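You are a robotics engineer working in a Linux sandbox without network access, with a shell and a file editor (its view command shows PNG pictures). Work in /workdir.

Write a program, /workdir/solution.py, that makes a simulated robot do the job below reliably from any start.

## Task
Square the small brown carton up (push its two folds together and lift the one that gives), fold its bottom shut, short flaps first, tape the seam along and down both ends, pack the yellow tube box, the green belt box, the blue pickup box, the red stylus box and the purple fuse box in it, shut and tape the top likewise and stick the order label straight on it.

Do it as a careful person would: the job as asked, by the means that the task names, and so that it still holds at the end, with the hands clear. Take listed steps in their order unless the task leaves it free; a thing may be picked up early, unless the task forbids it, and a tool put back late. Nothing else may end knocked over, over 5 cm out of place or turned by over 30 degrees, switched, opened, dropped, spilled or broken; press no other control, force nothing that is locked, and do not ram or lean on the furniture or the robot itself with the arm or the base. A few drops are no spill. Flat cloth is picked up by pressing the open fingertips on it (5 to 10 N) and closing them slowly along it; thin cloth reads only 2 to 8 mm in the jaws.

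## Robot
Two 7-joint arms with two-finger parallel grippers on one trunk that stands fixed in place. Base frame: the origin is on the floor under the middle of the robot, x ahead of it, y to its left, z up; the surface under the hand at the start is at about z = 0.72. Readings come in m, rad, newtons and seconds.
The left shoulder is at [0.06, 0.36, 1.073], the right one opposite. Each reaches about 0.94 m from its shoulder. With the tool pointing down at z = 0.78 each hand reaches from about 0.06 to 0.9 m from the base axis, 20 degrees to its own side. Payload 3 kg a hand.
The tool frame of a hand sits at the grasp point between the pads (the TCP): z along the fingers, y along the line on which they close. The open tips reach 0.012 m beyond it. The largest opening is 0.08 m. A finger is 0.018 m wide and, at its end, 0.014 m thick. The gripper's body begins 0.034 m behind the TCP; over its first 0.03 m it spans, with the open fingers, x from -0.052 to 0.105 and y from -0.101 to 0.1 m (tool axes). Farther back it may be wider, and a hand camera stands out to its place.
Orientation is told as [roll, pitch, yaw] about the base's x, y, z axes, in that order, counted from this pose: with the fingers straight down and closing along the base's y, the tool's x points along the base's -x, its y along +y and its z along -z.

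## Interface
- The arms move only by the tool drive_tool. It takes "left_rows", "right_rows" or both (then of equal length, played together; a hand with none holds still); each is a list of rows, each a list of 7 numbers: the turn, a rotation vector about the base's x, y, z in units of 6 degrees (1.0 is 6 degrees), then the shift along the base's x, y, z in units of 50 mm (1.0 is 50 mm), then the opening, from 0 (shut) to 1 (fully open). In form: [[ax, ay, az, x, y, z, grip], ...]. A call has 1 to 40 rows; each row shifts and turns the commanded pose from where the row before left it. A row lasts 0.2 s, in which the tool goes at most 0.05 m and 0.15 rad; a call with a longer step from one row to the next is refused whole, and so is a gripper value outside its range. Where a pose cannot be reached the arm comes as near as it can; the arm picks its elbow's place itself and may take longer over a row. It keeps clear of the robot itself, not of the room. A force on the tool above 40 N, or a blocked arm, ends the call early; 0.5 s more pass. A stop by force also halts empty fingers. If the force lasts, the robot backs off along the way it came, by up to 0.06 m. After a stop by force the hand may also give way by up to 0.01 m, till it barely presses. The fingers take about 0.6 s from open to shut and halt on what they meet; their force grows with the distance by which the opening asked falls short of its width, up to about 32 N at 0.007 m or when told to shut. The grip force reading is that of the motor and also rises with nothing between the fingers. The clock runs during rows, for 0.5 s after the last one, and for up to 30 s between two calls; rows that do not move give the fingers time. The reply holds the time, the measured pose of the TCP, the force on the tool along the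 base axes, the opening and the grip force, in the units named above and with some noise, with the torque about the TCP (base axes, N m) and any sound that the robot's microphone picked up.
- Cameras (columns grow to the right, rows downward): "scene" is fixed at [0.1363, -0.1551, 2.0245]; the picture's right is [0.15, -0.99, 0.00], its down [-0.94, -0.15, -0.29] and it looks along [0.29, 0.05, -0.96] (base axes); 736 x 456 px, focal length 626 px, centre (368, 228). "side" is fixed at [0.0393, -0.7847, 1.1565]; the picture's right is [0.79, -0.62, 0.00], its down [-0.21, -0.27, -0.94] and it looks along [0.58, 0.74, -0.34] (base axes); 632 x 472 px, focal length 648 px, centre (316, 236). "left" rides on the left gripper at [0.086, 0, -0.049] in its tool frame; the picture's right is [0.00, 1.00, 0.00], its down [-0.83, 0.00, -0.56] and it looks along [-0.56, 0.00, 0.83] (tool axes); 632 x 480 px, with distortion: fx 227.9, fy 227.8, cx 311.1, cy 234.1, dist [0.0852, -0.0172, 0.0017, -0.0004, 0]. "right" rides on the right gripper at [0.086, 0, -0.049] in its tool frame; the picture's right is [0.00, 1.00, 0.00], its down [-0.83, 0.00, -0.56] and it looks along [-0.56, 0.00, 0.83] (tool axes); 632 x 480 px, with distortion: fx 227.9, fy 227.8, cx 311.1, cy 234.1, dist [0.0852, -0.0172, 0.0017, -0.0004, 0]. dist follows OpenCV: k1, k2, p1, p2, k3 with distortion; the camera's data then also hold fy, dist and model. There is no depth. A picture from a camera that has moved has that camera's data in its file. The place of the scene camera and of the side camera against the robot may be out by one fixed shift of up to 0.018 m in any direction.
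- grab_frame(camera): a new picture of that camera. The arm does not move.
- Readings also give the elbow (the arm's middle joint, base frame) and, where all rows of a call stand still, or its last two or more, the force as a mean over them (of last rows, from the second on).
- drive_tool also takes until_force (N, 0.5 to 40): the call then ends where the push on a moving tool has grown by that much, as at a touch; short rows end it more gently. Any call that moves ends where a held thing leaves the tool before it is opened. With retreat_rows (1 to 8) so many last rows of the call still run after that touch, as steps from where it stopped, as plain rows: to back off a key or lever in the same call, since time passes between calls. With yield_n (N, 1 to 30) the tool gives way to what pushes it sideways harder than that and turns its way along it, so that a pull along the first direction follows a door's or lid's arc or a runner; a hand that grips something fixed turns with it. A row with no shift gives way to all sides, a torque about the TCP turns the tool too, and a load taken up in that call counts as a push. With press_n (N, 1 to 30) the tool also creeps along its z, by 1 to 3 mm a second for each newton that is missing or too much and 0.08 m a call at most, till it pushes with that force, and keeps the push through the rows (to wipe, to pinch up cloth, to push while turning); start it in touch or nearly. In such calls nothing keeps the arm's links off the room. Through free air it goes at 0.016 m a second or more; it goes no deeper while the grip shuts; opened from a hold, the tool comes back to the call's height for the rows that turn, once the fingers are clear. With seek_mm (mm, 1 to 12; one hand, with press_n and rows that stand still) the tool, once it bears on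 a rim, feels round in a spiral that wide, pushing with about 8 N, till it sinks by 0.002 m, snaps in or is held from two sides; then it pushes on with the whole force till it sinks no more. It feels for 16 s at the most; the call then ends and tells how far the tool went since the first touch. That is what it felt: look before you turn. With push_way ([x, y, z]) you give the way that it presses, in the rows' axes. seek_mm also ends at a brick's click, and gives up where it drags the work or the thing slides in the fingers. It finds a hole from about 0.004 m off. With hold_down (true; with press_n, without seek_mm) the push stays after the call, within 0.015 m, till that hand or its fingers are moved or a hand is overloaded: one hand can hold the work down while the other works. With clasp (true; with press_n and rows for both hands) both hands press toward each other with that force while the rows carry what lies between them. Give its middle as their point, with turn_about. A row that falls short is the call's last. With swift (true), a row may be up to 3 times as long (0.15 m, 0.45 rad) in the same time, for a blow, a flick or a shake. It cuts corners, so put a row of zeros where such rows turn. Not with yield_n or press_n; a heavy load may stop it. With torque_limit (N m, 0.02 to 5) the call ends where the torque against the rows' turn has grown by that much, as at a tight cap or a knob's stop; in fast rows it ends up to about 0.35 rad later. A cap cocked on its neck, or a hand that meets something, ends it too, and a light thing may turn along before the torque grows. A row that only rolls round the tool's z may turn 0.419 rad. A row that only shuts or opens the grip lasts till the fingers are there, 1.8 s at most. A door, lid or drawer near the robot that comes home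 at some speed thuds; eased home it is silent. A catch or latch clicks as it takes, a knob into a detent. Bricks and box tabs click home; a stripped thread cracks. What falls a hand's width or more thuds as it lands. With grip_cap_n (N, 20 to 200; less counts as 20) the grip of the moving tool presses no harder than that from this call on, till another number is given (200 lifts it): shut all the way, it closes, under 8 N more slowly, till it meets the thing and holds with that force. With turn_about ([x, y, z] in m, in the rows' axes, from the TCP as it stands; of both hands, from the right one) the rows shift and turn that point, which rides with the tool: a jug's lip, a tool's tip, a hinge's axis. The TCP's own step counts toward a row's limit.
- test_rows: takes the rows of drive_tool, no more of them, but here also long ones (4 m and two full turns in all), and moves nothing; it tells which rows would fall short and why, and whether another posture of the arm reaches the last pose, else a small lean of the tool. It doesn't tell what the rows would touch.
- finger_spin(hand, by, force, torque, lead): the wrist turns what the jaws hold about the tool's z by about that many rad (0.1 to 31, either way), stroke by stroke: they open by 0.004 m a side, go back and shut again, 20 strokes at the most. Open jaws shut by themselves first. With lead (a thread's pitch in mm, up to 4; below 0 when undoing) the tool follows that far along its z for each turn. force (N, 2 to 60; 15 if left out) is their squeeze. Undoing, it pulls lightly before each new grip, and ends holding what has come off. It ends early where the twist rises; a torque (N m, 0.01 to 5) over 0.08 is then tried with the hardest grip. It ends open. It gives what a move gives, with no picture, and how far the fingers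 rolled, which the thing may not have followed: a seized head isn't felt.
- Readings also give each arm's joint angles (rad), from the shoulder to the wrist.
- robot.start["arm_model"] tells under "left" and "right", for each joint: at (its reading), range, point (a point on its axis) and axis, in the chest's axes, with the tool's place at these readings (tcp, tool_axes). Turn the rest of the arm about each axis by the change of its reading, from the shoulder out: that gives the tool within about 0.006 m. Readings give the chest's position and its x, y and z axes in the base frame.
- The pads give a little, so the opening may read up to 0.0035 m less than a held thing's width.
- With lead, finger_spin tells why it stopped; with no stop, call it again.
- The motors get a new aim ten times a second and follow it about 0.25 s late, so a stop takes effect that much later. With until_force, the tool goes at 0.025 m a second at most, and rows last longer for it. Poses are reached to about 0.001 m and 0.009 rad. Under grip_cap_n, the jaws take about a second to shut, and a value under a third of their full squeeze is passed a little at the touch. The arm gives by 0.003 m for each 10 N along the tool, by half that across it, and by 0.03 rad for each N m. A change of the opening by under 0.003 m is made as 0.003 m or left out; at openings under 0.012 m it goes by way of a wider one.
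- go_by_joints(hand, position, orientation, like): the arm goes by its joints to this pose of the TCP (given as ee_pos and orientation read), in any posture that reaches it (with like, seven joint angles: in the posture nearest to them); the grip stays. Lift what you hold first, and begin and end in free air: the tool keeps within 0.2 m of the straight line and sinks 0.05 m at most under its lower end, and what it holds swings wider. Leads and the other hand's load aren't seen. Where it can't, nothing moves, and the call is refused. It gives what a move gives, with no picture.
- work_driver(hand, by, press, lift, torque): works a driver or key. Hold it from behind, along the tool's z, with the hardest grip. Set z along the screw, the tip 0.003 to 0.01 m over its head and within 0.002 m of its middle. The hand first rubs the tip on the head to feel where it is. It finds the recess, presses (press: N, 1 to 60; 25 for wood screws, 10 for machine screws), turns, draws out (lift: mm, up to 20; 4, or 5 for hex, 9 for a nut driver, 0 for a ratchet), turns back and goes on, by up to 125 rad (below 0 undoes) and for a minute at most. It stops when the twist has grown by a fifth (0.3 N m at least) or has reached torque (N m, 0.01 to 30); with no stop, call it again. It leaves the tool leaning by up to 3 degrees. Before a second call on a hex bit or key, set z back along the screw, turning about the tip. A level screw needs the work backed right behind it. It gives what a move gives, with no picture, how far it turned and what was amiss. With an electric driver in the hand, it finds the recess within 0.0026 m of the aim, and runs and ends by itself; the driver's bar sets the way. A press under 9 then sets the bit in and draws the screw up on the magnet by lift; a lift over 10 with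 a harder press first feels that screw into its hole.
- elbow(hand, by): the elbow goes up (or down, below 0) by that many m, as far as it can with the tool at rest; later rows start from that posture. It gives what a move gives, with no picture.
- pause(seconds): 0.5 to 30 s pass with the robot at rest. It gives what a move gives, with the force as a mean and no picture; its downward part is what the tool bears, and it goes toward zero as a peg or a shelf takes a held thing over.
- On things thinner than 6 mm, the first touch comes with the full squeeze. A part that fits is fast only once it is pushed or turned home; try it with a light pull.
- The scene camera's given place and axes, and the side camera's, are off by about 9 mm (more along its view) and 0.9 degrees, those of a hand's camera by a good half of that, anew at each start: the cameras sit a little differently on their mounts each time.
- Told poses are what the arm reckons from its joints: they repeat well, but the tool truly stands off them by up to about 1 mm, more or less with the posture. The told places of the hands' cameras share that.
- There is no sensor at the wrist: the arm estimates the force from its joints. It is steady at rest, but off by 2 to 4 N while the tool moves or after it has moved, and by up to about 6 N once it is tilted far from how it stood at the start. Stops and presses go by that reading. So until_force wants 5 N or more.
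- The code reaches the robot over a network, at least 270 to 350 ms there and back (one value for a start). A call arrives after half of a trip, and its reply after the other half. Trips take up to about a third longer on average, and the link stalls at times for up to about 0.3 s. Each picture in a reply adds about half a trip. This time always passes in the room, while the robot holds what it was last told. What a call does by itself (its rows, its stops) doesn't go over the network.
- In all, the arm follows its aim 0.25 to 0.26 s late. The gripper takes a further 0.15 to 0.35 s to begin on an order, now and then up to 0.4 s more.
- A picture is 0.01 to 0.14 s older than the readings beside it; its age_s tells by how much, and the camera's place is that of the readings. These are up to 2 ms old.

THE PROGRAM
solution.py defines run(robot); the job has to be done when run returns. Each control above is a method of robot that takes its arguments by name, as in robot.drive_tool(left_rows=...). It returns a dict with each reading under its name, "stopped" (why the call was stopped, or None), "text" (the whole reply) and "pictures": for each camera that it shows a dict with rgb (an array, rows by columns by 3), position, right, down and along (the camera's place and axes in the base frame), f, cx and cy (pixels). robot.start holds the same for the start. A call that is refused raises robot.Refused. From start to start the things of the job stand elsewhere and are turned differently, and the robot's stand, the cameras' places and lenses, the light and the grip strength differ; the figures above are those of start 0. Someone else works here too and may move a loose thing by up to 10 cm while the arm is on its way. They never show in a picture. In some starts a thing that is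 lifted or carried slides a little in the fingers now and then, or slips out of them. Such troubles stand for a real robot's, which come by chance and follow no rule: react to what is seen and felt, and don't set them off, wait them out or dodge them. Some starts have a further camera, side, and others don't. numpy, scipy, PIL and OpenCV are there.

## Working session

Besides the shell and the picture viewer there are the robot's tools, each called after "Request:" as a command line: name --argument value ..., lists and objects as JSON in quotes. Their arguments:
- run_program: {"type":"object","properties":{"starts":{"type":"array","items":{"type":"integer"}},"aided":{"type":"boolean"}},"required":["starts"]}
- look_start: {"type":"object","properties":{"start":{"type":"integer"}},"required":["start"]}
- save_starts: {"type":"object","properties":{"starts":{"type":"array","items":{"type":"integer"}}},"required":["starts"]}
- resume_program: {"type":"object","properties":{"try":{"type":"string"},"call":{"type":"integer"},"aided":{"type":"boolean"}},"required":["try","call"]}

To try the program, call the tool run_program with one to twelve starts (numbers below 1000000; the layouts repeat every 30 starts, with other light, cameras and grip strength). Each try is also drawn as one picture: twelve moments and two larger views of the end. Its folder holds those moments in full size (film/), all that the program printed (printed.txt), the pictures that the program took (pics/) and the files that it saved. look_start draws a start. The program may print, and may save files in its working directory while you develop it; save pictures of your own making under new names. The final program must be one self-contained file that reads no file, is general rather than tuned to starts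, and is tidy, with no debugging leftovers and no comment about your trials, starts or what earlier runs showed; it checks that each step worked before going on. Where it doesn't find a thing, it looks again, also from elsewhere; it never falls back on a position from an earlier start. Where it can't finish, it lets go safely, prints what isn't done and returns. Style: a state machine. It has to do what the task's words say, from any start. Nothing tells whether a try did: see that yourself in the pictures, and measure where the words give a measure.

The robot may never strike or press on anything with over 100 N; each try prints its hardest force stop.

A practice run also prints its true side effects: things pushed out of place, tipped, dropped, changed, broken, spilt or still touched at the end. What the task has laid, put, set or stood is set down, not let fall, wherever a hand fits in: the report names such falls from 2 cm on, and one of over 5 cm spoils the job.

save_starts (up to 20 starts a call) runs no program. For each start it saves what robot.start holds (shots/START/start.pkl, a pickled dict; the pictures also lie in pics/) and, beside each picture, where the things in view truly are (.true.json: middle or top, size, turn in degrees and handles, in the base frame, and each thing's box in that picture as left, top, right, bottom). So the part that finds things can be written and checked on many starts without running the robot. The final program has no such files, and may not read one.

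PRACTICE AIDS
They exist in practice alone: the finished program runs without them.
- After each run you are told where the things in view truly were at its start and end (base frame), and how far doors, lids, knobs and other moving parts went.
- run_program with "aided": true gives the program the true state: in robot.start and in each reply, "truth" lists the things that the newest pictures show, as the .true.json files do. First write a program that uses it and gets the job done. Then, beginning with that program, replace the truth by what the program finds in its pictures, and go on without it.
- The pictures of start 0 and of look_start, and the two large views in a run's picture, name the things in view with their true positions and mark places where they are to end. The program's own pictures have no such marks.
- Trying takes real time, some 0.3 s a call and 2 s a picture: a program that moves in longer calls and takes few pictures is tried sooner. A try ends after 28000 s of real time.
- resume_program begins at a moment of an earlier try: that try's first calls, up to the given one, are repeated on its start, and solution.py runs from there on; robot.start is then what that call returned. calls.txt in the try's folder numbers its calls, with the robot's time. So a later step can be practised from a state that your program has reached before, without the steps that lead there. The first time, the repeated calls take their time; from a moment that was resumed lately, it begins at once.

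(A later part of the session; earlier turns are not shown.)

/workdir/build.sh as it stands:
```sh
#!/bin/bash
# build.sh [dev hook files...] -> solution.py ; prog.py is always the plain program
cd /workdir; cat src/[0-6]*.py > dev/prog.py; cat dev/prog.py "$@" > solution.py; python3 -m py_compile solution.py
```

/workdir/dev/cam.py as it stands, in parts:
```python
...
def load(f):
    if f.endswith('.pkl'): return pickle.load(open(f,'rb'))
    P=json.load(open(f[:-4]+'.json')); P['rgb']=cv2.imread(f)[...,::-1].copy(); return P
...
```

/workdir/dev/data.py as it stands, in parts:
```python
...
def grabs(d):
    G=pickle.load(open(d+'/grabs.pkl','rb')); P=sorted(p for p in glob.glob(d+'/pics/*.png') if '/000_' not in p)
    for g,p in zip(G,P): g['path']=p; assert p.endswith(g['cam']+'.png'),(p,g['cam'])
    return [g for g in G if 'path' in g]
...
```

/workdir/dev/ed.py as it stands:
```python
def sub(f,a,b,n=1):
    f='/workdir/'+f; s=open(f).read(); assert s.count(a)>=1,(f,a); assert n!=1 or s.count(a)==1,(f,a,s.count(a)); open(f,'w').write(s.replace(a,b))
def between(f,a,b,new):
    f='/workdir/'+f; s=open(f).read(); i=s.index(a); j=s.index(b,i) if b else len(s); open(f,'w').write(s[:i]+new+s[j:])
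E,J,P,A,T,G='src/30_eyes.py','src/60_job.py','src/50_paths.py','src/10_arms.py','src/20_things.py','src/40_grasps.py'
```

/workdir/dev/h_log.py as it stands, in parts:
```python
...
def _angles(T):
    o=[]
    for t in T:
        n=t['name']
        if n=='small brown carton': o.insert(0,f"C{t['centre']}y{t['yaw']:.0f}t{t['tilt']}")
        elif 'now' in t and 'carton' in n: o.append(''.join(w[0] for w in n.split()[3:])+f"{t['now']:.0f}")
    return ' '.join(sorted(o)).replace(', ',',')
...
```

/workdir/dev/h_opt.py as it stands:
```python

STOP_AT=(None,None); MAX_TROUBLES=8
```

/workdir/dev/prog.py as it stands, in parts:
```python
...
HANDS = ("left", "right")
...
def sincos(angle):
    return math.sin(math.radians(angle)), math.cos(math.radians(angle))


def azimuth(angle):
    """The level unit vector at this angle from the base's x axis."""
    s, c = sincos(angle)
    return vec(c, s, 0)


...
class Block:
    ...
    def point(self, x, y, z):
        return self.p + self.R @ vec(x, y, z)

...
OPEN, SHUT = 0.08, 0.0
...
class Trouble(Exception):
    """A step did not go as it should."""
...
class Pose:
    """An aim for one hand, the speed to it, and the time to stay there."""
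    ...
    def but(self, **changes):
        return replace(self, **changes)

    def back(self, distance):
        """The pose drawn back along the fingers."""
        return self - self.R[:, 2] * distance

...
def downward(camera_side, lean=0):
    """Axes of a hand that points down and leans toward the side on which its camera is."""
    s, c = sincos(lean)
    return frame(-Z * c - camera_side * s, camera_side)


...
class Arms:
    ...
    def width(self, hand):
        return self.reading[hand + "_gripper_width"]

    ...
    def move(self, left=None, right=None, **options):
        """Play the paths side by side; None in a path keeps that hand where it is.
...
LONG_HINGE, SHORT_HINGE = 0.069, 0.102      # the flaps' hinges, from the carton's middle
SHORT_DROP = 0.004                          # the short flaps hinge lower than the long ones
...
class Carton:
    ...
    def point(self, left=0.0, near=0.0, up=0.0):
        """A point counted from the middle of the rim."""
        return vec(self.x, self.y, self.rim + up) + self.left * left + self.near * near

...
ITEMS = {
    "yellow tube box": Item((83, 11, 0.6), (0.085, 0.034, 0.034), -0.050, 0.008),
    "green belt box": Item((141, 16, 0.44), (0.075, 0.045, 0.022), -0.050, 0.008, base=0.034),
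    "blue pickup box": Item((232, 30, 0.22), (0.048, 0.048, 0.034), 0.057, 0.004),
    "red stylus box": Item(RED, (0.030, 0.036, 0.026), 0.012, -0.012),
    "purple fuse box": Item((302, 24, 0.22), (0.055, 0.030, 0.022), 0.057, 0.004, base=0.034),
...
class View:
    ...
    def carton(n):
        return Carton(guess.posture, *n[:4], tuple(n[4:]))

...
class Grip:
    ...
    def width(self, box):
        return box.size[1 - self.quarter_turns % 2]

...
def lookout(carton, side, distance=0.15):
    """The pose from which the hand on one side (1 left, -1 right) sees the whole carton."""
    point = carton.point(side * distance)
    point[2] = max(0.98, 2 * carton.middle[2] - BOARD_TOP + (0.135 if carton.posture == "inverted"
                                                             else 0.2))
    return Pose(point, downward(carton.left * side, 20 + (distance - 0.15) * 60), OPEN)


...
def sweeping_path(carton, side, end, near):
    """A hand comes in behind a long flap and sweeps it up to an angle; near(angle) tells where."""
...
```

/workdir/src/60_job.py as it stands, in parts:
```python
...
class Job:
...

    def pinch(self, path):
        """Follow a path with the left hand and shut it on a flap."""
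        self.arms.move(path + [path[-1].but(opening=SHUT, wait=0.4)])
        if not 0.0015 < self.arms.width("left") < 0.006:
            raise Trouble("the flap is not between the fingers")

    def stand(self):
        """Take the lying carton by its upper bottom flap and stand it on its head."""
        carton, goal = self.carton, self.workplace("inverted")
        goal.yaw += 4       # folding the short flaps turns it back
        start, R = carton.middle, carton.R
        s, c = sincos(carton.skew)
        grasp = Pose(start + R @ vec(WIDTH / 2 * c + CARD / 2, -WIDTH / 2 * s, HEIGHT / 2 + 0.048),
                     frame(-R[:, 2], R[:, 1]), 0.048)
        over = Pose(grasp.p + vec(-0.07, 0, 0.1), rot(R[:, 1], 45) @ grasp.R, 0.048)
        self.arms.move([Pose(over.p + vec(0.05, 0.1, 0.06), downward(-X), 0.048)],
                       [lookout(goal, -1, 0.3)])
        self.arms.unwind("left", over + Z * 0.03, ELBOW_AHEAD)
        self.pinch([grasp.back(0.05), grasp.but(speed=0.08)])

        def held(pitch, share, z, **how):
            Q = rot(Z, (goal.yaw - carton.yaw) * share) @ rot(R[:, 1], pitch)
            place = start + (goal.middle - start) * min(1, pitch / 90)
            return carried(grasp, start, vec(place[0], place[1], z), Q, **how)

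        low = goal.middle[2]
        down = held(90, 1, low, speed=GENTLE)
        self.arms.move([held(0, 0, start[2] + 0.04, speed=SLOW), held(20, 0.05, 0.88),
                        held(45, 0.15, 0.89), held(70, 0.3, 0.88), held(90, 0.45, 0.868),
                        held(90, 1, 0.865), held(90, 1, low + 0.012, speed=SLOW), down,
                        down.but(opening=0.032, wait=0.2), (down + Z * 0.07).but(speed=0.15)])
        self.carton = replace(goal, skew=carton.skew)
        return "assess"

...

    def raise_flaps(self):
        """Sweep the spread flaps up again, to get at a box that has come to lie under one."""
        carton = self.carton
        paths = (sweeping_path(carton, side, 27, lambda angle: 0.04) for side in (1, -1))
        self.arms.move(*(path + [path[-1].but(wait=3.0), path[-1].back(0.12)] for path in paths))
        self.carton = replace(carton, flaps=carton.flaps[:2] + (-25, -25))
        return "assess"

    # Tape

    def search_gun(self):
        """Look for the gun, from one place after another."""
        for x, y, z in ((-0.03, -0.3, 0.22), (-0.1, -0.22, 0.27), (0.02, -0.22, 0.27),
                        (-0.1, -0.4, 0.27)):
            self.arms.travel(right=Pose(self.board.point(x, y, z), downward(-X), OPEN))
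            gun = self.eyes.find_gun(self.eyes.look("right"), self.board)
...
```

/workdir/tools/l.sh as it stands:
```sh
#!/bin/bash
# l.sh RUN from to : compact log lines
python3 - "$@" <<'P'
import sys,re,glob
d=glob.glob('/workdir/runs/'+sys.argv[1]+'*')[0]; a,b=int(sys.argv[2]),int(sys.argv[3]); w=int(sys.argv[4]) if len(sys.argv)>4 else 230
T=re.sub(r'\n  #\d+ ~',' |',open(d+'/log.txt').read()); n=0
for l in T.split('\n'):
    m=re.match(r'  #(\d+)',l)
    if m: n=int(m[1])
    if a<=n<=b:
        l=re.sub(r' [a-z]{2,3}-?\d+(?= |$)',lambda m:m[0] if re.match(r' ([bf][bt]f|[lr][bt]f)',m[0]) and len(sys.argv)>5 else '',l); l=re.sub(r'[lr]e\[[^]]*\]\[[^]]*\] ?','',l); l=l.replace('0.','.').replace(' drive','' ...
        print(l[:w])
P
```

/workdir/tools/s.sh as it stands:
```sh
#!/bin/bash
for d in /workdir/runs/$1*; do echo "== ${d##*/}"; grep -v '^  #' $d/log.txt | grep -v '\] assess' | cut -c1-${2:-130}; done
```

```bash
cd /workdir; tools/s.sh 086 150; python3 - <<'EOF'
import pickle
G=pickle.load(open('runs/086_start74/grabs.pkl','rb'))
for g in G:
    T=g['truth']; o=[]
    for n in ('purple fuse box','blue pickup box'):
        t=T.get(n)
        if t and t['seen']>=g['n']-1: o.append((n[:4],t['centre'],t['yaw'],t['tilt']))
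    if o: print(g['n'],g['state'],g['cam'],o)
EOF
ls runs/086_start74/pics | head -40
```

```text
== 086_start74
[0] pack t=468 upright 0.457 -0.066 y118.7 s-2 [  2   1 -85 -82]
[1] raise_flaps t=469 upright 0.457 -0.066 y118.7 s-2 [  2   1 -85 -82]
  see find_carton [0.73] 1s ('upright', 'upright', [-1.1, 0.6], [0.2, 0.3], [2, 1, 11, -43], [0, 1, 9, -43])
[3] clear t=492 upright 0.470 -0.066 y118.2 s-2 [  2   1  11 -43]
  see find_box [1.0] 0s ('purple', [41.7, 7.1, 74.1], 'yaw91', 'tilt0', 'h0.022', [1.0, 0.9, 0.0], -89.0, 0)
  see find_carton [0.74] 1s ('upright', 'upright', [1.7, 2.1], [0.2, 0.3], [0, 3, 11, -45], [0, 1, 9, -43])
[5] spread t=523 upright 0.472 -0.065 y118.2 s-2 [  0   3  11 -45]
  see find_carton [0.75] 1s ('upright', 'upright', [-0.9, -0.7], [0.3, 0.8], [2, 1, -85, -84], [0, 1, -84, -84])
[7] pack t=538 upright 0.470 -0.066 y118.3 s-2 [  2   1 -85 -84]
  see find_box [1.0] 0s ('purple', [41.0, 16.1, 74.1], 'yaw90', 'tilt0', 'h0.022', [0.4, 0.5, 0.0], -90.0, 0)
  see find_carton [0.7] 0s ('upright', 'upright', [0.3, -0.1], [-0.4, 0.9], [-2, 2, -83, -84], [0, 1, -84, -84])
  see shows_inside [] 0s True
  see find_carton [0.75] 1s ('upright', 'upright', [-0.7, -1.0], [0.2, 0.9], [2, 1, -85, -83], [0, 1, -84, -84])
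[9] fold_short t=570 upright 0.470 -0.067 y118.2 s-2 [  2   1 -85 -83]
  see find_carton [0.87] 1s ('upright', 'upright', [-0.0, 0.5], [0.4, -0.5], [58, 58, -85, -84], [58, 58, -84, -84])
[11] fold_long t=592 upright 0.471 -0.065 y118.4 s-3 [ 58  58 -85 -84]
[12] inspect_flaps t=619 upright 0.471 -0.065 y118.4 s-3 [90 90 90 90]
  see find_carton [0.96] 1s ('upright', 'upright', [-1.1, 0.5], [0.1, -0.3], [88, 90, 88, 91], [90, 90, 90, 90])
[13] tape t=623 upright 0.471 -0.065 y119.1 s-3 [88 90 88 91]
  see find_gun [0.96, 0.96] 0s ([536.5, -465.4, 774.0], [-0.0, -0.0, 0.5])
  see find_gun_sli [1.0] 0s [0.3, -0.0, 0.6]
[14] inspect_tape t=704 upright 0.471 -0.065 y119.1 s-3 [88 90 88 91]
  see find_carton [0.77] 1s ('upright', 'upright', [0.0, 0.7], [0.6, 1.2], [85, 85, 92, 93], [90, 90, 90, 90])
  see taped [0.41, 0.39, 0.36, 0.3, 0.19, 0.19, 0.19, 0.22, 0.26, 0.23, 0.26, 0.21] 0s True
[15] stow_gun t=716 upright 0.472 -0.066 y119.6 s-2 [85 85 92 93]
  see find_gun [0.96, 0.96] 0s ([539.3, -465.5, 774.0], [0.0, -0.0, -0.1])
[16] label t=725 upright 0.472 -0.066 y119.6 s-2 [85 85 92 93]
  see find_label [0.9] 0s [574.0, -358.5, 805.0]
[17] inspect_label t=765 upright 0.472 -0.066 y119.6 s-2 [85 85 92 93]
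  see find_carton [0.77] 1s ('upright', 'upright', [-0.3, 1.1], [-0.1, -0.5], [90, 87, 79, 80], [90, 90, 90, 90])
  see labelled [0.51] 0s True
END t=778 grip 23.4
198 assess left [('purp', [0.416, 0.07, 0.741], -89.0, 0), ('blue', [0.403, -0.054, 0.754], -151.0, 0)]
199 assess right [('purp', [0.416, 0.07, 0.741], -89.0, 0), ('blue', [0.403, -0.054, 0.754], -151.0, 0)]
203 clear left [('purp', [0.416, 0.07, 0.741], -89.0, 0), ('blue', [0.403, -0.054, 0.754], -151.0, 0)]
214 assess left [('purp', [0.41, 0.161, 0.741], -90.0, 0), ('blue', [0.403, -0.054, 0.754], -151.0, 0)]
215 assess right [('purp', [0.41, 0.161, 0.741], -90.0, 0), ('blue', [0.403, -0.054, 0.754], -151.0, 0)]
219 assess left [('purp', [0.41, 0.161, 0.741], -90.0, 0), ('blue', [0.403, -0.053, 0.754], -151.0, 0)]
220 assess right [('purp', [0.41, 0.161, 0.741], -90.0, 0), ('blue', [0.403, -0.053, 0.754], -151.0, 0)]
224 pack left [('purp', [0.41, 0.161, 0.741], -90.0, 0), ('blue', [0.403, -0.053, 0.754], -151.0, 0)]
230 pack left [('purp', [0.418, -0.09, 0.929], -152.0, 0), ('blue', [0.403, -0.053, 0.754], -151.0, 0)]
231 pack right [('purp', [0.418, -0.09, 0.929], -152.0, 0), ('blue', [0.403, -0.053, 0.754], -151.0, 0)]
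235 pack left [('purp', [0.424, -0.095, 0.752], -151.0, 90), ('blue', [0.403, -0.053, 0.754], -151.0, 0)]
237 assess left [('purp', [0.424, -0.095, 0.752], -151.0, 90), ('blue', [0.403, -0.053, 0.754], -151.0, 0)]
238 assess right [('purp', [0.424, -0.095, 0.752], -151.0, 90), ('blue', [0.403, -0.053, 0.754], -151.0, 0)]
243 assess left [('purp', [0.424, -0.095, 0.752], -150.0, 90), ('blue', [0.403, -0.053, 0.754], -151.0, 0)]
244 assess right [('purp', [0.424, -0.095, 0.752], -150.0, 90), ('blue', [0.403, -0.053, 0.754], -151.0, 0)]
252 inspect_flaps right [('purp', [0.425, -0.096, 0.752], -150.0, 90), ('blue', [0.404, -0.054, 0.754], -150.0, 0)]
254 inspect_flaps right [('purp', [0.425, -0.096, 0.752], -150.0, 90), ('blue', [0.404, -0.054, 0.754], -150.0, 0)]
256 tape right [('purp', [0.426, -0.096, 0.752], -150.0, 90), ('blue', [0.404, -0.054, 0.754], -150.0, 0)]
262 tape right [('purp', [0.426, -0.096, 0.752], -150.0, 90), ('blue', [0.404, -0.055, 0.754], -150.0, 0)]
280 inspect_tape left [('purp', [0.425, -0.096, 0.752], -150.0, 90), ('blue', [0.404, -0.055, 0.754], -150.0, 0)]
281 inspect_tape right [('purp', [0.425, -0.096, 0.752], -150.0, 90), ('blue', [0.404, -0.055, 0.754], -150.0, 0)]
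286 stow_gun right [('purp', [0.425, -0.096, 0.752], -150.0, 90), ('blue', [0.404, -0.055, 0.754], -150.0, 0)]
288 label right [('purp', [0.425, -0.096, 0.752], -150.0, 90), ('blue', [0.404, -0.055, 0.754], -150.0, 0)]
298 inspect_label left [('purp', [0.426, -0.097, 0.752], -150.0, 90), ('blue', [0.404, -0.056, 0.754], -150.0, 0)]
299 inspect_label right [('purp', [0.426, -0.097, 0.752], -150.0, 90), ('blue', [0.404, -0.056, 0.754], -150.0, 0)]
236_left.json
236_left.png
237_right.json
237_right.png
241_left.json
241_left.png
253_left.json
253_left.png
254_right.json
254_right.png
258_left.json
258_left.png
259_right.json
259_right.png
264_left.json
264_left.png
270_left.json
270_left.png
271_right.json
271_right.png
275_left.json
275_left.png
277_left.json
277_left.png
278_right.json
278_right.png
284_left.json
284_left.png
285_right.json
285_right.png
294_right.json
294_right.png
296_right.json
296_right.png
298_right.json
298_right.png
305_right.json
305_right.png
324_left.json
324_left.png
```

```bash
cd /workdir; cat > tools/bx.py <<'EOF'
"""bx.py 'GLOB' : where the boxes lie in the carton (left, near, z) at the first look after packing; or all looks with -v"""
import sys,glob,pickle,numpy as np,math
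N={'yellow tube box':(8,-50),'green belt box':(8,-50),'blue pickup box':(4,57),'red stylus box':(-12,12),'purple fuse box':(4,57)}
for d in sorted(glob.glob('/workdir/runs/'+sys.argv[1])):
    try: G=pickle.load(open(d+'/grabs.pkl','rb'))
    except Exception: continue
    last={}; out=[]
    for g in G:
        c=g['carton']
        if not c or c[1]['posture']!='upright': continue
        C=g['truth'].get('small brown carton'); y=c[1]['yaw']; y=y+((C['yaw']+90-y+90)%180-90); L=np.array([math.cos(math.radians(y)),math.sin(math.radians(y)),0]); Nn=np.cross([0,0,1],L); ctr=np.array(C['centre'])+0.069*L
        for n in N:
            t=g['truth'].get(n)
            if t and t['seen']>=g['n']-1 and C['seen']>=g['n']-1:
                e=np.array(t['centre'])-ctr; r=(round(e@L*1000),round(e@Nn*1000),round(t['centre'][2]*1000),round((t['yaw']-y+45)%90-45),t['tilt'])
                if abs(r[0])<70 and abs(r[1])<100 and r[2]<830:
                    if n not in last or max(abs(np.subtract(r,last[n])))>4: out.append(f"{n[:3]}@{g['n']}{r}".replace(' ',''))
                    last[n]=r
    print(d[-11:],*out)
EOF
python3 tools/bx.py '08[2]_*'; python3 tools/bx.py '076_*'; tools/s.sh 082_start74 150 | sed -n 30,62p
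```

```text
082_start19 yel@122(6,-46,754,0,0) gre@136(8,-48,782,0,0) blu@150(4,58,754,-1,0) red@164(-14,14,747,0,0) pur@181(4,58,782,-1,0)
082_start60 yel@98(8,-46,754,0,0) gre@112(7,-45,782,0,0) blu@126(7,62,754,-1,0) red@152(-11,18,747,0,0) pur@166(5,63,782,-1,0)
082_start63 yel@119(6,-47,754,-1,0) gre@133(7,-46,782,-1,0) blu@147(6,63,754,-2,0) red@161(-12,17,747,-1,0) pur@175(5,61,782,-2,0) gre@220(11,-46,782,0,0) pur@220(11,62,782,-1,0)
082_start74 yel@125(7,-46,754,0,0) gre@139(7,-47,782,0,0) blu@153(5,62,754,-1,0) red@167(-13,18,747,-1,0)
082_start78 yel@155(8,-45,754,1,0) gre@169(8,-44,782,0,0) blu@183(3,64,754,-1,0) red@197(-11,11,747,2,0) pur@211(4,64,782,-1,0)
082_start80 yel@160(4,-43,755,3,1) gre@174(7,-44,783,0,1) blu@188(4,60,756,-1,1) red@245(-11,18,747,2,2) pur@259(5,61,783,-1,1)
082_start85 yel@104(7,-45,754,0,0) gre@118(5,-45,782,0,0) blu@132(3,61,754,-1,0) red@158(-13,15,747,0,0) pur@175(3,60,782,-1,0)
082_start88 yel@129(8,-47,754,0,0) gre@155(8,-48,782,0,0) blu@169(4,59,754,-2,0) red@183(-13,15,747,0,0) pur@197(4,59,782,-2,0)
6_start1005 yel@142(6,-43,754,0,0) gre@156(7,-43,782,0,0) blu@189(1,63,754,0,180) red@222(-15,17,747,0,0) pur@255(4,62,782,-1,180)
076_start19
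076_start60 yel@254(8,-45,754,0,0) gre@254(8,-45,782,-1,0) blu@254(4,62,754,0,0) gre@259(9,-51,782,1,0) red@259(-10,23,749,1,90) pur@273(5,63,782,-1,0)
076_start61 yel@103(7,-46,754,-1,0) gre@117(6,-47,782,-1,0) blu@150(4,59,754,-1,0) yel@184(7,-52,754,0,0) red@184(-11,5,747,0,0) pur@198(4,59,782,-1,0)
076_start63 yel@113(5,-45,754,-1,0) gre@127(7,-45,782,-1,0) blu@141(5,59,754,-1,0) red@155(-13,18,747,-2,0) pur@172(5,60,782,-3,0)
076_start66 yel@150(4,-45,754,-1,90) gre@164(5,-45,782,-2,0) blu@178(5,60,754,-2,0) red@204(-13,15,747,-2,0) pur@230(5,59,782,-2,0)
076_start72 yel@124(6,-44,754,0,0) gre@138(5,-44,782,-1,0) blu@152(3,60,754,-1,0) red@187(-13,18,747,-1,0) pur@220(3,62,782,-1,0)
076_start74 yel@171(8,-48,754,0,0) gre@185(8,-45,782,-1,0) blu@199(4,61,754,-1,0) red@213(-13,19,747,-1,0) pur@227(5,63,782,-1,0)
076_start78 yel@195(6,-46,754,-1,0) gre@209(7,-46,782,0,0) blu@223(4,62,754,-1,0) yel@237(7,-54,754,1,0) gre@237(8,-50,782,0,0) red@237(-9,4,747,0,0) pur@251(4,61,782,-1,0)
076_start80
076_start85 yel@99(7,-45,754,0,0) gre@113(6,-46,782,0,0) blu@127(3,61,754,-1,0) red@189(-14,12,749,-1,90) pur@203(1,60,782,-1,0) gre@250(12,-47,782,2,0) pur@250(7,59,782,0,0)
076_start88 yel@180(7,-45,754,0,0) gre@211(6,-45,782,-1,0) blu@225(3,61,754,-1,0) red@247(-16,11,747,1,0) pur@261(3,60,782,-1,0)
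  see find_carton [0.83] 1s ('upright', 'upright', [1.2, 1.4], [-0.4, 0.6], [1, 2, 0, 0], [0, 1, 0, 0])
[17] spread t=301 upright 0.459 -0.066 y118.6 s-2 [1 2 0 0]
  see find_carton [0.72] 1s ('upright', 'upright', [-0.3, -0.3], [-0.4, 0.7], [2, 1, -86, -82], [0, 1, -84, -83])
[19] pack t=316 upright 0.457 -0.066 y118.6 s-2 [  2   1 -86 -82]
  see find_box [1.0] 0s ('yellow', [71.9, 14.6, 73.7], 'yaw88', 'tilt0', 'h0.034', [0.6, 0.6, 0.0], -92.0, 0)
  see find_carton [0.74] 0s ('upright', 'upright', [-0.9, -0.6], [-0.8, -0.6], [2, 1, -82, -84], [0, 1, -84, -83])
  see shows_inside [] 0s True
[20] pack t=343 upright 0.457 -0.067 y118.2 s-3 [  2   1 -82 -84]
  see find_box [0.96] 0s ('green ', [55.6, 15.5, 74.1], 'yaw90', 'tilt0', 'h0.022', [0.9, 0.2, 0.0], -90.0, 0)
  see find_carton [0.74] 0s ('upright', 'upright', [-1.2, -1.0], [-0.9, -1.1], [2, 1, -81, -84], [0, 1, -84, -83])
  see shows_inside [] 0s True
[21] pack t=369 upright 0.457 -0.067 y118.1 s-4 [  2   1 -81 -84]
  see find_box [1.0] 0s ('blue p', [47.0, 20.1, 74.7], 'yaw180', 'tilt0', 'h0.034', [0.4, 0.7, 0.0], -90.0, 0)
  see find_carton [0.7] 0s ('upright', 'upright', [-1.1, -0.5], [-1.0, -0.8], [0, 1, -83, -83], [0, 1, -84, -83])
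  see shows_inside [] 0s True
[22] pack t=394 upright 0.457 -0.067 y118.0 s-3 [  0   1 -83 -83]
  see find_box [0.79, 0.38, 0.91] 0s ('red st', [41.1, 31.1, 73.3], 'yaw90', 'tilt0', 'h0.026', [0.7, 0.6, 0.0], 0.0, 0)
  see find_carton [0.7] 0s ('upright', 'upright', [-1.3, -0.6], [-0.7, -1.4], [2, 1, -83, -83], [0, 1, -84, -83])
  see shows_inside [] 0s True
[23] pack t=420 upright 0.456 -0.067 y118.3 s-4 [  2   1 -83 -83]
  see find_box [1.0] 0s ('purple', [39.1, 15.6, 74.1], 'yaw90', 'tilt0', 'h0.022', [0.6, 0.9, 0.0], -90.0, 0)
  TROUBLE the purple fuse box is not between the fingers
  see find_carton [0.72] 1s ('upright', 'upright', [-0.4, -0.1], [-0.4, 0.8], [2, 1, -86, -83], [0, 1, -84, -83])
[25] pack t=441 upright 0.457 -0.066 y118.6 s-2 [  2   1 -86 -83]
  see shows_inside [] 0s False
  see shows_inside [] 0s False
  see find_box [0.87, 0.87, 0.87] 0s ('purple', [41.8, 7.1, 74.1], 'yaw90', 'tilt0', 'h0.022', [2.1, 0.7, 0.0], -89.0, 0)
  TROUBLE there is no way to take the purple fuse box
  see find_carton [0.72] 1s ('upright', 'upright', [-0.7, -0.2], [-0.3, 0.9], [2, 1, -85, -82], [0, 1, -84, -83])
[27] pack t=468 upright 0.457 -0.066 y118.7 s-2 [  2   1 -85 -82]
  TROUBLE there is no way to take the purple fuse box
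  see find_carton [0.72] 1s ('upright', 'upright', [-0.5, -0.1], [-0.4, 0.9], [2, 0, -85, -82], [0, 1, -84, -83])
[29] pack t=481 upright 0.457 -0.066 y118.6 s-2 [  2   0 -85 -82]
```

```bash
cd /workdir; cat > /tmp/e.py <<'EOF'
exec(open('dev/ed.py').read())
between(J,'''    def raise_flaps(self):''','''    # Tape
''','''    def raise_flaps(self):
        """Sweep the spread flaps up again, to get at a box that has come to lie under one."""
        carton, (s, c) = self.carton, sincos(self.carton.flaps[0])
        for side in (1, -1):
            worker, holder = HANDS[::side]
            hold = Pose(carton.point(-0.03 * side, SHORT_HINGE - 0.055 * s, 0.055 * c - SHORT_DROP),
                        downward(azimuth(carton.yaw - carton.skew) * -side), 0.04)
            self.pinch([hold + Z * 0.1, hold.but(speed=0.08)], holder)
            path = sweeping_path(carton, side, 28, lambda angle: 0.04)
            self.arms.move(**{worker: path + [path[-1].but(wait=3.0), path[-1].back(0.15)]})
            self.arms.move(**{holder: [hold.but(wait=0.2), hold + Z * 0.06, lookout(carton, -side)]})
        self.carton = replace(carton, flaps=carton.flaps[:2] + (-25, -25))
        return "assess"

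''')
between(J,'''    def pinch(self, path):''','''    def stand(self):''','''    def pinch(self, path, hand="left"):
        """Follow a path with one hand and shut it on a flap."""
        self.arms.move(**{hand: path + [path[-1].but(opening=SHUT, wait=0.4)]})
        if not 0.0015 < self.arms.width(hand) < 0.006:
            raise Trouble("the flap is not between the fingers")

''')
EOF
python3 /tmp/e.py; echo "STOP_AT=('fold_long',None)" > dev/h_o4.py; ./build.sh dev/h_log.py dev/h_cmp.py dev/h_opt.py dev/h_resume.py dev/h_o4.py
```

```text
(no output)
```

Request:
resume_program --try "082_start74" --call 190 --aided true

```text
start 74: the program ran to its end; ended at 619 s after 57 calls; force stops 0; side effects: none; picture: runs/087_start74/film.png
truly, at the start (base frame, m): small brown carton middle [0.485, -0.032, 0.732], turned -90.0 degrees; yellow tube box middle [0.718, 0.145, 0.737], turned -92.0 degrees; small brown carton inside top [0.448, -0.033, 0.801], turned -90.0 degrees; green belt box middle [0.555, 0.155, 0.741], turned -90.0 degrees; blue pickup box middle [0.47, 0.2, 0.747], turned -90.0 degrees; red stylus box middle [0.386, 0.094, 0.743], turned -18.0 degrees; purple fuse box middle [0.39, 0.155, 0.741], turned -90.0 degrees; order label middle [0.573, -0.358, 0.805], turned -90.0 degrees; label feeder middle [0.611, -0.358, 0.767], turned -90.0 degrees; carton leaflet middle [0.783, -0.15, 0.853], turned -90.0 degrees; small brown carton back top flap middle [0.563, -0.167, 0.74], turned to 0.0 degrees (shut 90.0, open 0.0); small brown carton back wall middle [0.485, -0.167, 0.74], turned to 178.0 degrees (shut 90.0, open 0.0); packing job board middle [0.51, -0.15, 0.725], turned -90.0 degrees; small brown carton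 left top flap middle [0.559, 0.0, 0.738], turned to 0.0 degrees (shut 90.0, open 0.0); small brown carton back bottom flap middle [0.407, -0.167, 0.74], turned to 0.0 degrees (shut 90.0, open 0.0); small brown carton left wall middle [0.485, 0.0, 0.738], turned to 2.0 degrees (shut 90.0, open 0.0)
truly, at the end (base frame, m): small brown carton middle [0.495, -0.125, 0.775], turned -152.0 degrees; yellow tube box middle [0.5, -0.036, 0.754], turned 28.0 degrees; small brown carton inside top [0.463, -0.064, 0.738], turned -152.0 degrees; green belt box middle [0.5, -0.037, 0.782], turned 28.0 degrees; blue pickup box middle [0.407, -0.09, 0.754], turned -152.0 degrees; red stylus box middle [0.454, -0.085, 0.747], turned -62.0 degrees; purple fuse box middle [0.406, -0.088, 0.782], turned -153.0 degrees; order label middle [0.573, -0.358, 0.805], turned -90.0 degrees; small brown carton back top flap middle [0.408, 0.024, 0.823], turned to -82.1 degrees (shut 90.0, open 0.0); small brown carton front top flap middle [0.511, -0.156, 0.822], turned to -83.1 degrees (shut 90.0, open 0.0); small brown carton right top flap middle [0.395, -0.099, 0.832], turned to 58.3 degrees (shut 90.0, open 0.0); small brown carton left top flap middle [0.524, -0.033, 0.832], turned to 58.3 degrees (shut 90.0, open 0.0); small brown carton back wall middle [0.425, -0.006, 0.775], turned to 92.7 degrees (shut 90.0, open 0.0); packing job board middle [0.51, -0.15, 0.725], turned -90.0 degrees; small brown carton right wall middle [0.37, -0.114, 0.775], turned to 87.3 degrees (shut 90.0, open 0.0); small brown carton left wall middle [0.55, -0.018, 0.775], turned to 87.3 degrees (shut 90.0, open 0.0)
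truly, parts that move: small brown carton back top flap turns from 90 (shut) to 0 (open) degrees: 0 at the start, -100.6 to 3 on the way, -82.1 at the end; small brown carton back wall turns from 90 (shut) to 0 (open) degrees: 178 at the start, 92.7 to 178 on the way, 92.7 at the end; small brown carton left top flap turns from 90 (shut) to 0 (open) degrees: 0 at the start, 0 to 58.4 on the way, 58.3 at the end; small brown carton back bottom flap turns from 90 (shut) to 0 (open) degrees: 0 at the start, 0 to 90.2 on the way, 90.1 at the end; small brown carton left wall turns from 90 (shut) to 0 (open) degrees: 2 at the start, 2 to 87.3 on the way, 87.3 at the end; small brown carton front top flap turns from 90 (shut) to 0 (open) degrees: -82.7 at the start, -100.1 to 14.7 on the way, -83.1 at the end; small brown carton right top flap turns from 90 (shut) to 0 (open) degrees: 0.2 at the start, 0 to 58.3 on the way, 58.3 at the end; small brown carton right wall turns from 90 (shut) to 0 (open) degrees: 87.3 at the start, 87.3 to 87.3 on the way, 87.3 at the end
```

```bash
cd /workdir; tools/s.sh 087 150; python3 tools/bx.py '087_*'; tools/l.sh 087 192 204 200
```

```text
== 087_start74
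[0] pack t=468 upright 0.457 -0.066 y118.7 s-2 [  2   1 -85 -82]
[1] raise_flaps t=469 upright 0.457 -0.066 y118.7 s-2 [  2   1 -85 -82]
  see find_carton [0.81] 1s ('upright', 'upright', [0.6, 1.9], [-0.0, -0.1], [1, 2, 1, 2], [0, 1, 3, 5])
[3] clear t=516 upright 0.461 -0.065 y118.0 s-3 [1 2 1 2]
  see find_box [1.0] 0s ('purple', [41.7, 7.1, 74.1], 'yaw91', 'tilt0', 'h0.022', [1.0, 1.0, 0.0], -89.0, 0)
  see find_carton [0.79] 1s ('upright', 'upright', [1.0, 1.9], [-0.1, 0.1], [1, 3, 1, 3], [0, 1, 3, 5])
[5] spread t=551 upright 0.462 -0.065 y117.9 s-3 [1 3 1 3]
  see find_carton [0.74] 1s ('upright', 'upright', [0.2, 0.1], [-0.0, 0.7], [2, 1, -84, -83], [0, 1, -82, -83])
[7] pack t=566 upright 0.460 -0.067 y118.0 s-2 [  2   1 -84 -83]
  see find_box [1.0] 0s ('purple', [41.1, 16.2, 74.1], 'yaw90', 'tilt0', 'h0.022', [0.8, 0.1, 0.0], -90.0, 0)
  see find_carton [0.7] 0s ('upright', 'upright', [0.0, -0.0], [-0.7, -0.0], [1, 1, -81, -83], [0, 1, -82, -83])
  see shows_inside [] 0s True
  see find_carton [0.74] 1s ('upright', 'upright', [0.1, 0.1], [-0.1, 0.7], [2, 1, -84, -83], [0, 1, -82, -83])
[9] fold_short t=597 upright 0.460 -0.067 y117.9 s-2 [  2   1 -84 -83]
  see find_carton [0.86] 1s ('upright', 'upright', [0.1, -0.4], [0.1, 0.0], [58, 58, -84, -83], [58, 58, -82, -83])
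[11] fold_long t=618 upright 0.460 -0.066 y118.1 s-3 [ 58  58 -84 -83]
END t=618 grip 23.1
087_start74 yel@203(8,-45,754,0,0) gre@203(7,-46,782,0,0) blu@203(5,62,754,0,0) red@203(-13,18,747,0,0) pur@240(6,61,782,-1,0)
 #193 t469 r[.5771,-.2854,1.0209]F[0,1,1]w.0799 C[.494,-.125,.775]y-151t90 | G0
[1] raise_flaps t=469 upright .457 -.066 y118.7 s-2 [ 2  1 -85 -82]
 #194 t480 r[.3836,-.1397,.8696]F[-1,1,0]w.0034 C[.494,-.125,.775]y-152t90 | G23
 #195 t490 l[.3654,.0183,.9443]F[3,3,0]w.0279 C[.493,-.126,.775]y-152t90
 #196 t491 l[.3477,.049,.9873]F[1,4,0]w.0279 C[.493,-.126,.775]y-152t90 | G23
 #197 t494 r[.5295,-.1979,1.0205]F[-1,-1,-1]w.0799 C[.493,-.126,.775]y-152t90 | G0
 #198 t500 l[.3554,-.088,.8685]F[-1,-1,1]w.0034 C[.495,-.126,.775]y-152t90 | G0
 #199 t508 r[.4557,-.1466,.8874]F[0,1,1]w.0282 C[.496,-.126,.775]y-152t90
 #200 t511 r[.4958,-.2194,.9887]F[0,0,-2]w.0279 C[.496,-.126,.775]y-152t90 | G0
 #201 t514 l[.3858,.0655,1.0192]F[1,2,-1]w.0799 C[.496,-.126,.775]y-152t90 | G0
[2] assess t=514 upright .457 -.066 y118.7 s-2 [ 2  1 -25 -25]
 #202 t516 l[.3855,.0656,1.0197]F[2,2,-2]w.0799 r[.529,-.1966,1.0212]F[0,0,0]w.0799 C[.496,-.126,.775]y-152t90 | G0
 see find_carton [.81] 1s ('upright', 'upright', [.6, 1.9], [-.0, -.1], [1, 2, 1, 2], [0, 1, 3, 5])
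[3] clear t=516 upright .461 -.065 y118.0 s-3 [1 2 1 2]
```

```bash
cd /workdir; sed -i 's/carton.flaps\[:2\] + (-25, -25))/carton.flaps[:2] + (0, 0))/' src/60_job.py; ./build.sh dev/h_log.py dev/h_cmp.py dev/h_opt.py; rm -rf src_084; cp -r src src_088
```

```text
(no output)
```

Request:
run_program --starts '[2000,2001,2002,2003,2004,2005,2006,2007,2008,2009]' --aided true

```text
start 2000: the program ran to its end; ended at 675 s after 245 calls; force stops 0; side effects: none; picture: runs/088_start2000/film.png
truly, at the start (base frame, m): small brown carton middle [0.485, 0.118, 0.732], turned -90.0 degrees; yellow tube box middle [0.635, 0.305, 0.747], turned -90.0 degrees; small brown carton inside top [0.448, 0.117, 0.801], turned -90.0 degrees; green belt box middle [0.555, 0.305, 0.741], turned -90.0 degrees; blue pickup box middle [0.47, 0.35, 0.747], turned -90.0 degrees; red stylus box middle [0.47, 0.27, 0.743], turned -90.0 degrees; purple fuse box middle [0.39, 0.305, 0.741], turned -90.0 degrees; order label middle [0.573, -0.208, 0.805], turned -90.0 degrees; carton leaflet middle [0.783, 0.0, 0.853], turned -90.0 degrees; small brown carton back top flap middle [0.563, -0.017, 0.74], turned to 0.0 degrees (shut 90.0, open 0.0); label feeder middle [0.611, -0.208, 0.767], turned -90.0 degrees; small brown carton front top flap middle [0.563, 0.118, 0.732], turned to 0.0 degrees (shut 90.0, open 0.0); packing job board middle [0.51, 0.0, 0.725], turned -90.0 degrees; small brown carton back wall middle [0.485, -0.017, 0.74], turned to 178.0 degrees (shut 90.0, open 0.0); small brown carton left top flap middle [0.559, 0.15, 0.738], turned to 0.0 degrees (shut 90.0, open 0.0); small brown carton left wall middle [0.485, 0.15, 0.738],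 turned to 2.0 degrees (shut 90.0, open 0.0)
truly, at the end (base frame, m): small brown carton middle [0.492, -0.027, 0.775], turned -151.0 degrees; yellow tube box middle [0.495, 0.062, 0.754], turned 28.0 degrees; small brown carton inside top [0.458, 0.034, 0.738], turned -151.0 degrees; green belt box middle [0.494, 0.062, 0.782], turned 28.0 degrees; blue pickup box middle [0.402, 0.009, 0.754], turned -154.0 degrees; red stylus box middle [0.452, 0.015, 0.746], turned 117.0 degrees; purple fuse box middle [0.403, 0.01, 0.782], turned -152.0 degrees; order label middle [0.438, 0.065, 0.82], turned -62.0 degrees; small brown carton front top flap middle [0.475, 0.003, 0.818], turned to 90.3 degrees (shut 90.0, open 0.0); small brown carton back top flap middle [0.437, 0.062, 0.818], turned to 90.3 degrees (shut 90.0, open 0.0); small brown carton back wall middle [0.42, 0.092, 0.775], turned to 92.5 degrees (shut 90.0, open 0.0); small brown carton left top flap middle [0.516, 0.064, 0.814], turned to 90.0 degrees (shut 90.0, open 0.0); small brown carton right top flap middle [0.396, 0.001, 0.814], turned to 90.0 degrees (shut 90.0, open 0.0); label feeder middle [0.611, -0.208, 0.767], turned -90.0 degrees; small brown carton left wall middle [0.545, 0.082, 0.775], turned to 87.5 degrees (shut 90.0, open 0.0); small brown carton right wall middle [0.367, -0.016, 0.775], turned to 87.5 degrees (shut 90.0, open 0.0)
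truly, parts that move: small brown carton back top flap turns from 90 (shut) to 0 (open) degrees: 0 at the start, -119.3 to 90.3 on the way, 90.3 at the end; small brown carton front top flap turns from 90 (shut) to 0 (open) degrees: 0 at the start, -117.3 to 90.4 on the way, 90.3 at the end; small brown carton back wall turns from 90 (shut) to 0 (open) degrees: 178 at the start, 55.6 to 178 on the way, 92.5 at the end; small brown carton left top flap turns from 90 (shut) to 0 (open) degrees: 0 at the start, 0 to 91.4 on the way, 90 at the end; small brown carton left wall turns from 90 (shut) to 0 (open) degrees: 2 at the start, 2 to 124.4 on the way, 87.5 at the end; small brown carton left bottom flap turns from 90 (shut) to 0 (open) degrees: 0 at the start, 0 to 90.7 on the way, 89.7 at the end; small brown carton front bottom flap turns from 90 (shut) to 0 (open) degrees: 0 at the start, 0 to 90.4 on the way, 90 at the end; small brown carton back bottom flap turns from 90 (shut) to 0 (open) degrees: 0 at the start, -1.5 to 90.4 on the way, 90 at the end
The carton is packed, taped and labelled.

start 2001: the program ran to its end; ended at 714 s after 282 calls; force stops 0; side effects: none; picture: runs/088_start2001/film.png
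truly, at the start (base frame, m): small brown carton middle [0.577, 0.06, 0.732], turned -91.0 degrees; yellow tube box middle [0.731, 0.245, 0.747], turned -91.0 degrees; small brown carton inside top [0.54, 0.061, 0.801], turned -91.0 degrees; green belt box middle [0.726, 0.069, 0.741], turned 80.0 degrees; blue pickup box middle [0.501, 0.32, 0.747], turned 0.0 degrees; red stylus box middle [0.565, 0.213, 0.743], turned -91.0 degrees; purple fuse box middle [0.5, 0.229, 0.741], turned 56.0 degrees; order label middle [0.659, -0.267, 0.805], turned -91.0 degrees; small brown carton back bottom flap middle [0.497, -0.073, 0.74], turned to 0.0 degrees (shut 90.0, open 0.0); small brown carton back wall middle [0.574, -0.075, 0.74], turned to 178.0 degrees (shut 90.0, open 0.0); small brown carton right bottom flap middle [0.5, -0.106, 0.734], turned to -0.0 degrees (shut 90.0, open 0.0); packing job board middle [0.6, -0.058, 0.725], turned -91.0 degrees; small brown carton back top flap middle [0.652, -0.076, 0.74], turned to 0.0 degrees (shut 90.0, open 0.0); small brown carton front bottom flap middle [0.499, 0.062, 0.732], turned to 0.0 degrees (shut 90.0, open 0.0); small brown carton left bottom flap middle [0.504, 0.094, 0.738], turned to 0.0 degrees (shut 90.0, open 0.0); small brown carton left wall middle [0.578, 0.093, 0.738], turned to 2.0 degrees (shut 90.0, open 0.0)
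truly, at the end (base frame, m): small brown carton middle [0.563, -0.073, 0.775], turned -165.0 degrees; yellow tube box middle [0.583, 0.012, 0.754], turned 15.0 degrees; small brown carton inside top [0.545, -0.006, 0.738], turned -165.0 degrees; green belt box middle [0.586, 0.013, 0.782], turned -165.0 degrees; blue pickup box middle [0.487, -0.018, 0.754], turned -76.0 degrees; red stylus box middle [0.532, -0.024, 0.746], turned 105.0 degrees; purple fuse box middle [0.484, -0.018, 0.782], turned 15.0 degrees; order label middle [0.534, 0.029, 0.82], turned -75.0 degrees; small brown carton back top flap middle [0.529, 0.026, 0.818], turned to 90.3 degrees (shut 90.0, open 0.0); small brown carton front top flap middle [0.554, -0.039, 0.818], turned to 90.3 degrees (shut 90.0, open 0.0); small brown carton back wall middle [0.52, 0.059, 0.775], turned to 92.9 degrees (shut 90.0, open 0.0); small brown carton right top flap middle [0.476, -0.023, 0.814], turned to 90.0 degrees (shut 90.0, open 0.0); small brown carton left top flap middle [0.607, 0.01, 0.814], turned to 89.9 degrees (shut 90.0, open 0.0); label feeder middle [0.698, -0.268, 0.767], turned -91.0 degrees; small brown carton right wall middle [0.443, -0.034, 0.775], turned to 87.1 degrees (shut 90.0, open 0.0); small brown carton left wall middle [0.64, 0.021, 0.775], turned to 87.1 degrees (shut 90.0, open 0.0)
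truly, parts that move: small brown carton back bottom flap turns from 90 (shut) to 0 (open) degrees: 0 at the start, -1.5 to 90.3 on the way, 90 at the end; small brown carton back wall turns from 90 (shut) to 0 (open) degrees: 178 at the start, 63.6 to 178 on the way, 92.9 at the end; small brown carton right bottom flap turns from 90 (shut) to 0 (open) degrees: -0 at the start, -0 to 90 on the way, 89.7 at the end; small brown carton back top flap turns from 90 (shut) to 0 (open) degrees: 0 at the start, -100.4 to 90.3 on the way, 90.3 at the end; small brown carton front bottom flap turns from 90 (shut) to 0 (open) degrees: 0 at the start, 0 to 90.4 on the way, 90 at the end; small brown carton left bottom flap turns from 90 (shut) to 0 (open) degrees: 0 at the start, 0 to 90 on the way, 89.7 at the end; small brown carton left wall turns from 90 (shut) to 0 (open) degrees: 2 at the start, 2 to 116.4 on the way, 87.1 at the end; small brown carton left top flap turns from 90 (shut) to 0 (open) degrees: 0 at the start, 0 to 90.1 on the way, 89.9 at the end
In 'pack': stopped in row 2 (left hand): the held thing left the tool; the commanded pose is now the measured one
The carton is packed, taped and labelled.

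start 2002: the program ran to its end; ended at 673 s after 247 calls; force stops 0; side effects: none; picture: runs/088_start2002/film.png
truly, at the start (base frame, m): small brown carton middle [0.535, 0.068, 0.732], turned -90.0 degrees; yellow tube box middle [0.685, 0.255, 0.747], turned -90.0 degrees; small brown carton inside top [0.498, 0.067, 0.801], turned -90.0 degrees; green belt box middle [0.605, 0.255, 0.741], turned -90.0 degrees; blue pickup box middle [0.466, 0.323, 0.747], turned -180.0 degrees; red stylus box middle [0.687, 0.085, 0.743], turned -159.0 degrees; purple fuse box middle [0.44, 0.255, 0.741], turned -90.0 degrees; order label middle [0.623, -0.258, 0.805], turned -90.0 degrees; small brown carton back wall middle [0.535, -0.067, 0.74], turned to 178.0 degrees (shut 90.0, open 0.0); small brown carton back bottom flap middle [0.457, -0.067, 0.74], turned to 0.0 degrees (shut 90.0, open 0.0); small brown carton right wall middle [0.535, -0.1, 0.734], turned to 2.0 degrees (shut 90.0, open 0.0); small brown carton right bottom flap middle [0.461, -0.1, 0.734], turned to -0.0 degrees (shut 90.0, open 0.0); small brown carton back top flap middle [0.613, -0.067, 0.74], turned to 0.0 degrees (shut 90.0, open 0.0); small brown carton right top flap middle [0.609, -0.1, 0.734], turned to -0.0 degrees (shut 90.0, open 0.0); packing job board middle [0.56, -0.05, 0.725], turned -90.0 degrees; small brown carton left bottom flap middle [0.461, 0.1, 0.738], turned to 0.0 degrees (shut 90.0, open 0.0)
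truly, at the end (base frame, m): small brown carton middle [0.533, -0.061, 0.775], turned -161.0 degrees; yellow tube box middle [0.55, 0.023, 0.754], turned 19.0 degrees; small brown carton inside top [0.511, 0.004, 0.738], turned -161.0 degrees; green belt box middle [0.55, 0.023, 0.782], turned 19.0 degrees; blue pickup box middle [0.454, -0.011, 0.754], turned 108.0 degrees; red stylus box middle [0.501, -0.015, 0.746], turned -72.0 degrees; purple fuse box middle [0.455, -0.012, 0.782], turned -162.0 degrees; order label middle [0.495, 0.038, 0.82], turned -70.0 degrees; small brown carton back top flap middle [0.493, 0.035, 0.818], turned to 90.3 degrees (shut 90.0, open 0.0); small brown carton front top flap middle [0.522, -0.029, 0.818], turned to 90.3 degrees (shut 90.0, open 0.0); small brown carton back wall middle [0.482, 0.068, 0.775], turned to 92.9 degrees (shut 90.0, open 0.0); small brown carton right top flap middle [0.443, -0.017, 0.814], turned to 90.0 degrees (shut 90.0, open 0.0); small brown carton left top flap middle [0.572, 0.024, 0.814], turned to 90.0 degrees (shut 90.0, open 0.0); label feeder middle [0.661, -0.258, 0.767], turned -90.0 degrees; small brown carton right wall middle [0.411, -0.03, 0.775], turned to 87.1 degrees (shut 90.0, open 0.0); small brown carton left wall middle [0.604, 0.037, 0.775], turned to 87.1 degrees (shut 90.0, open 0.0)
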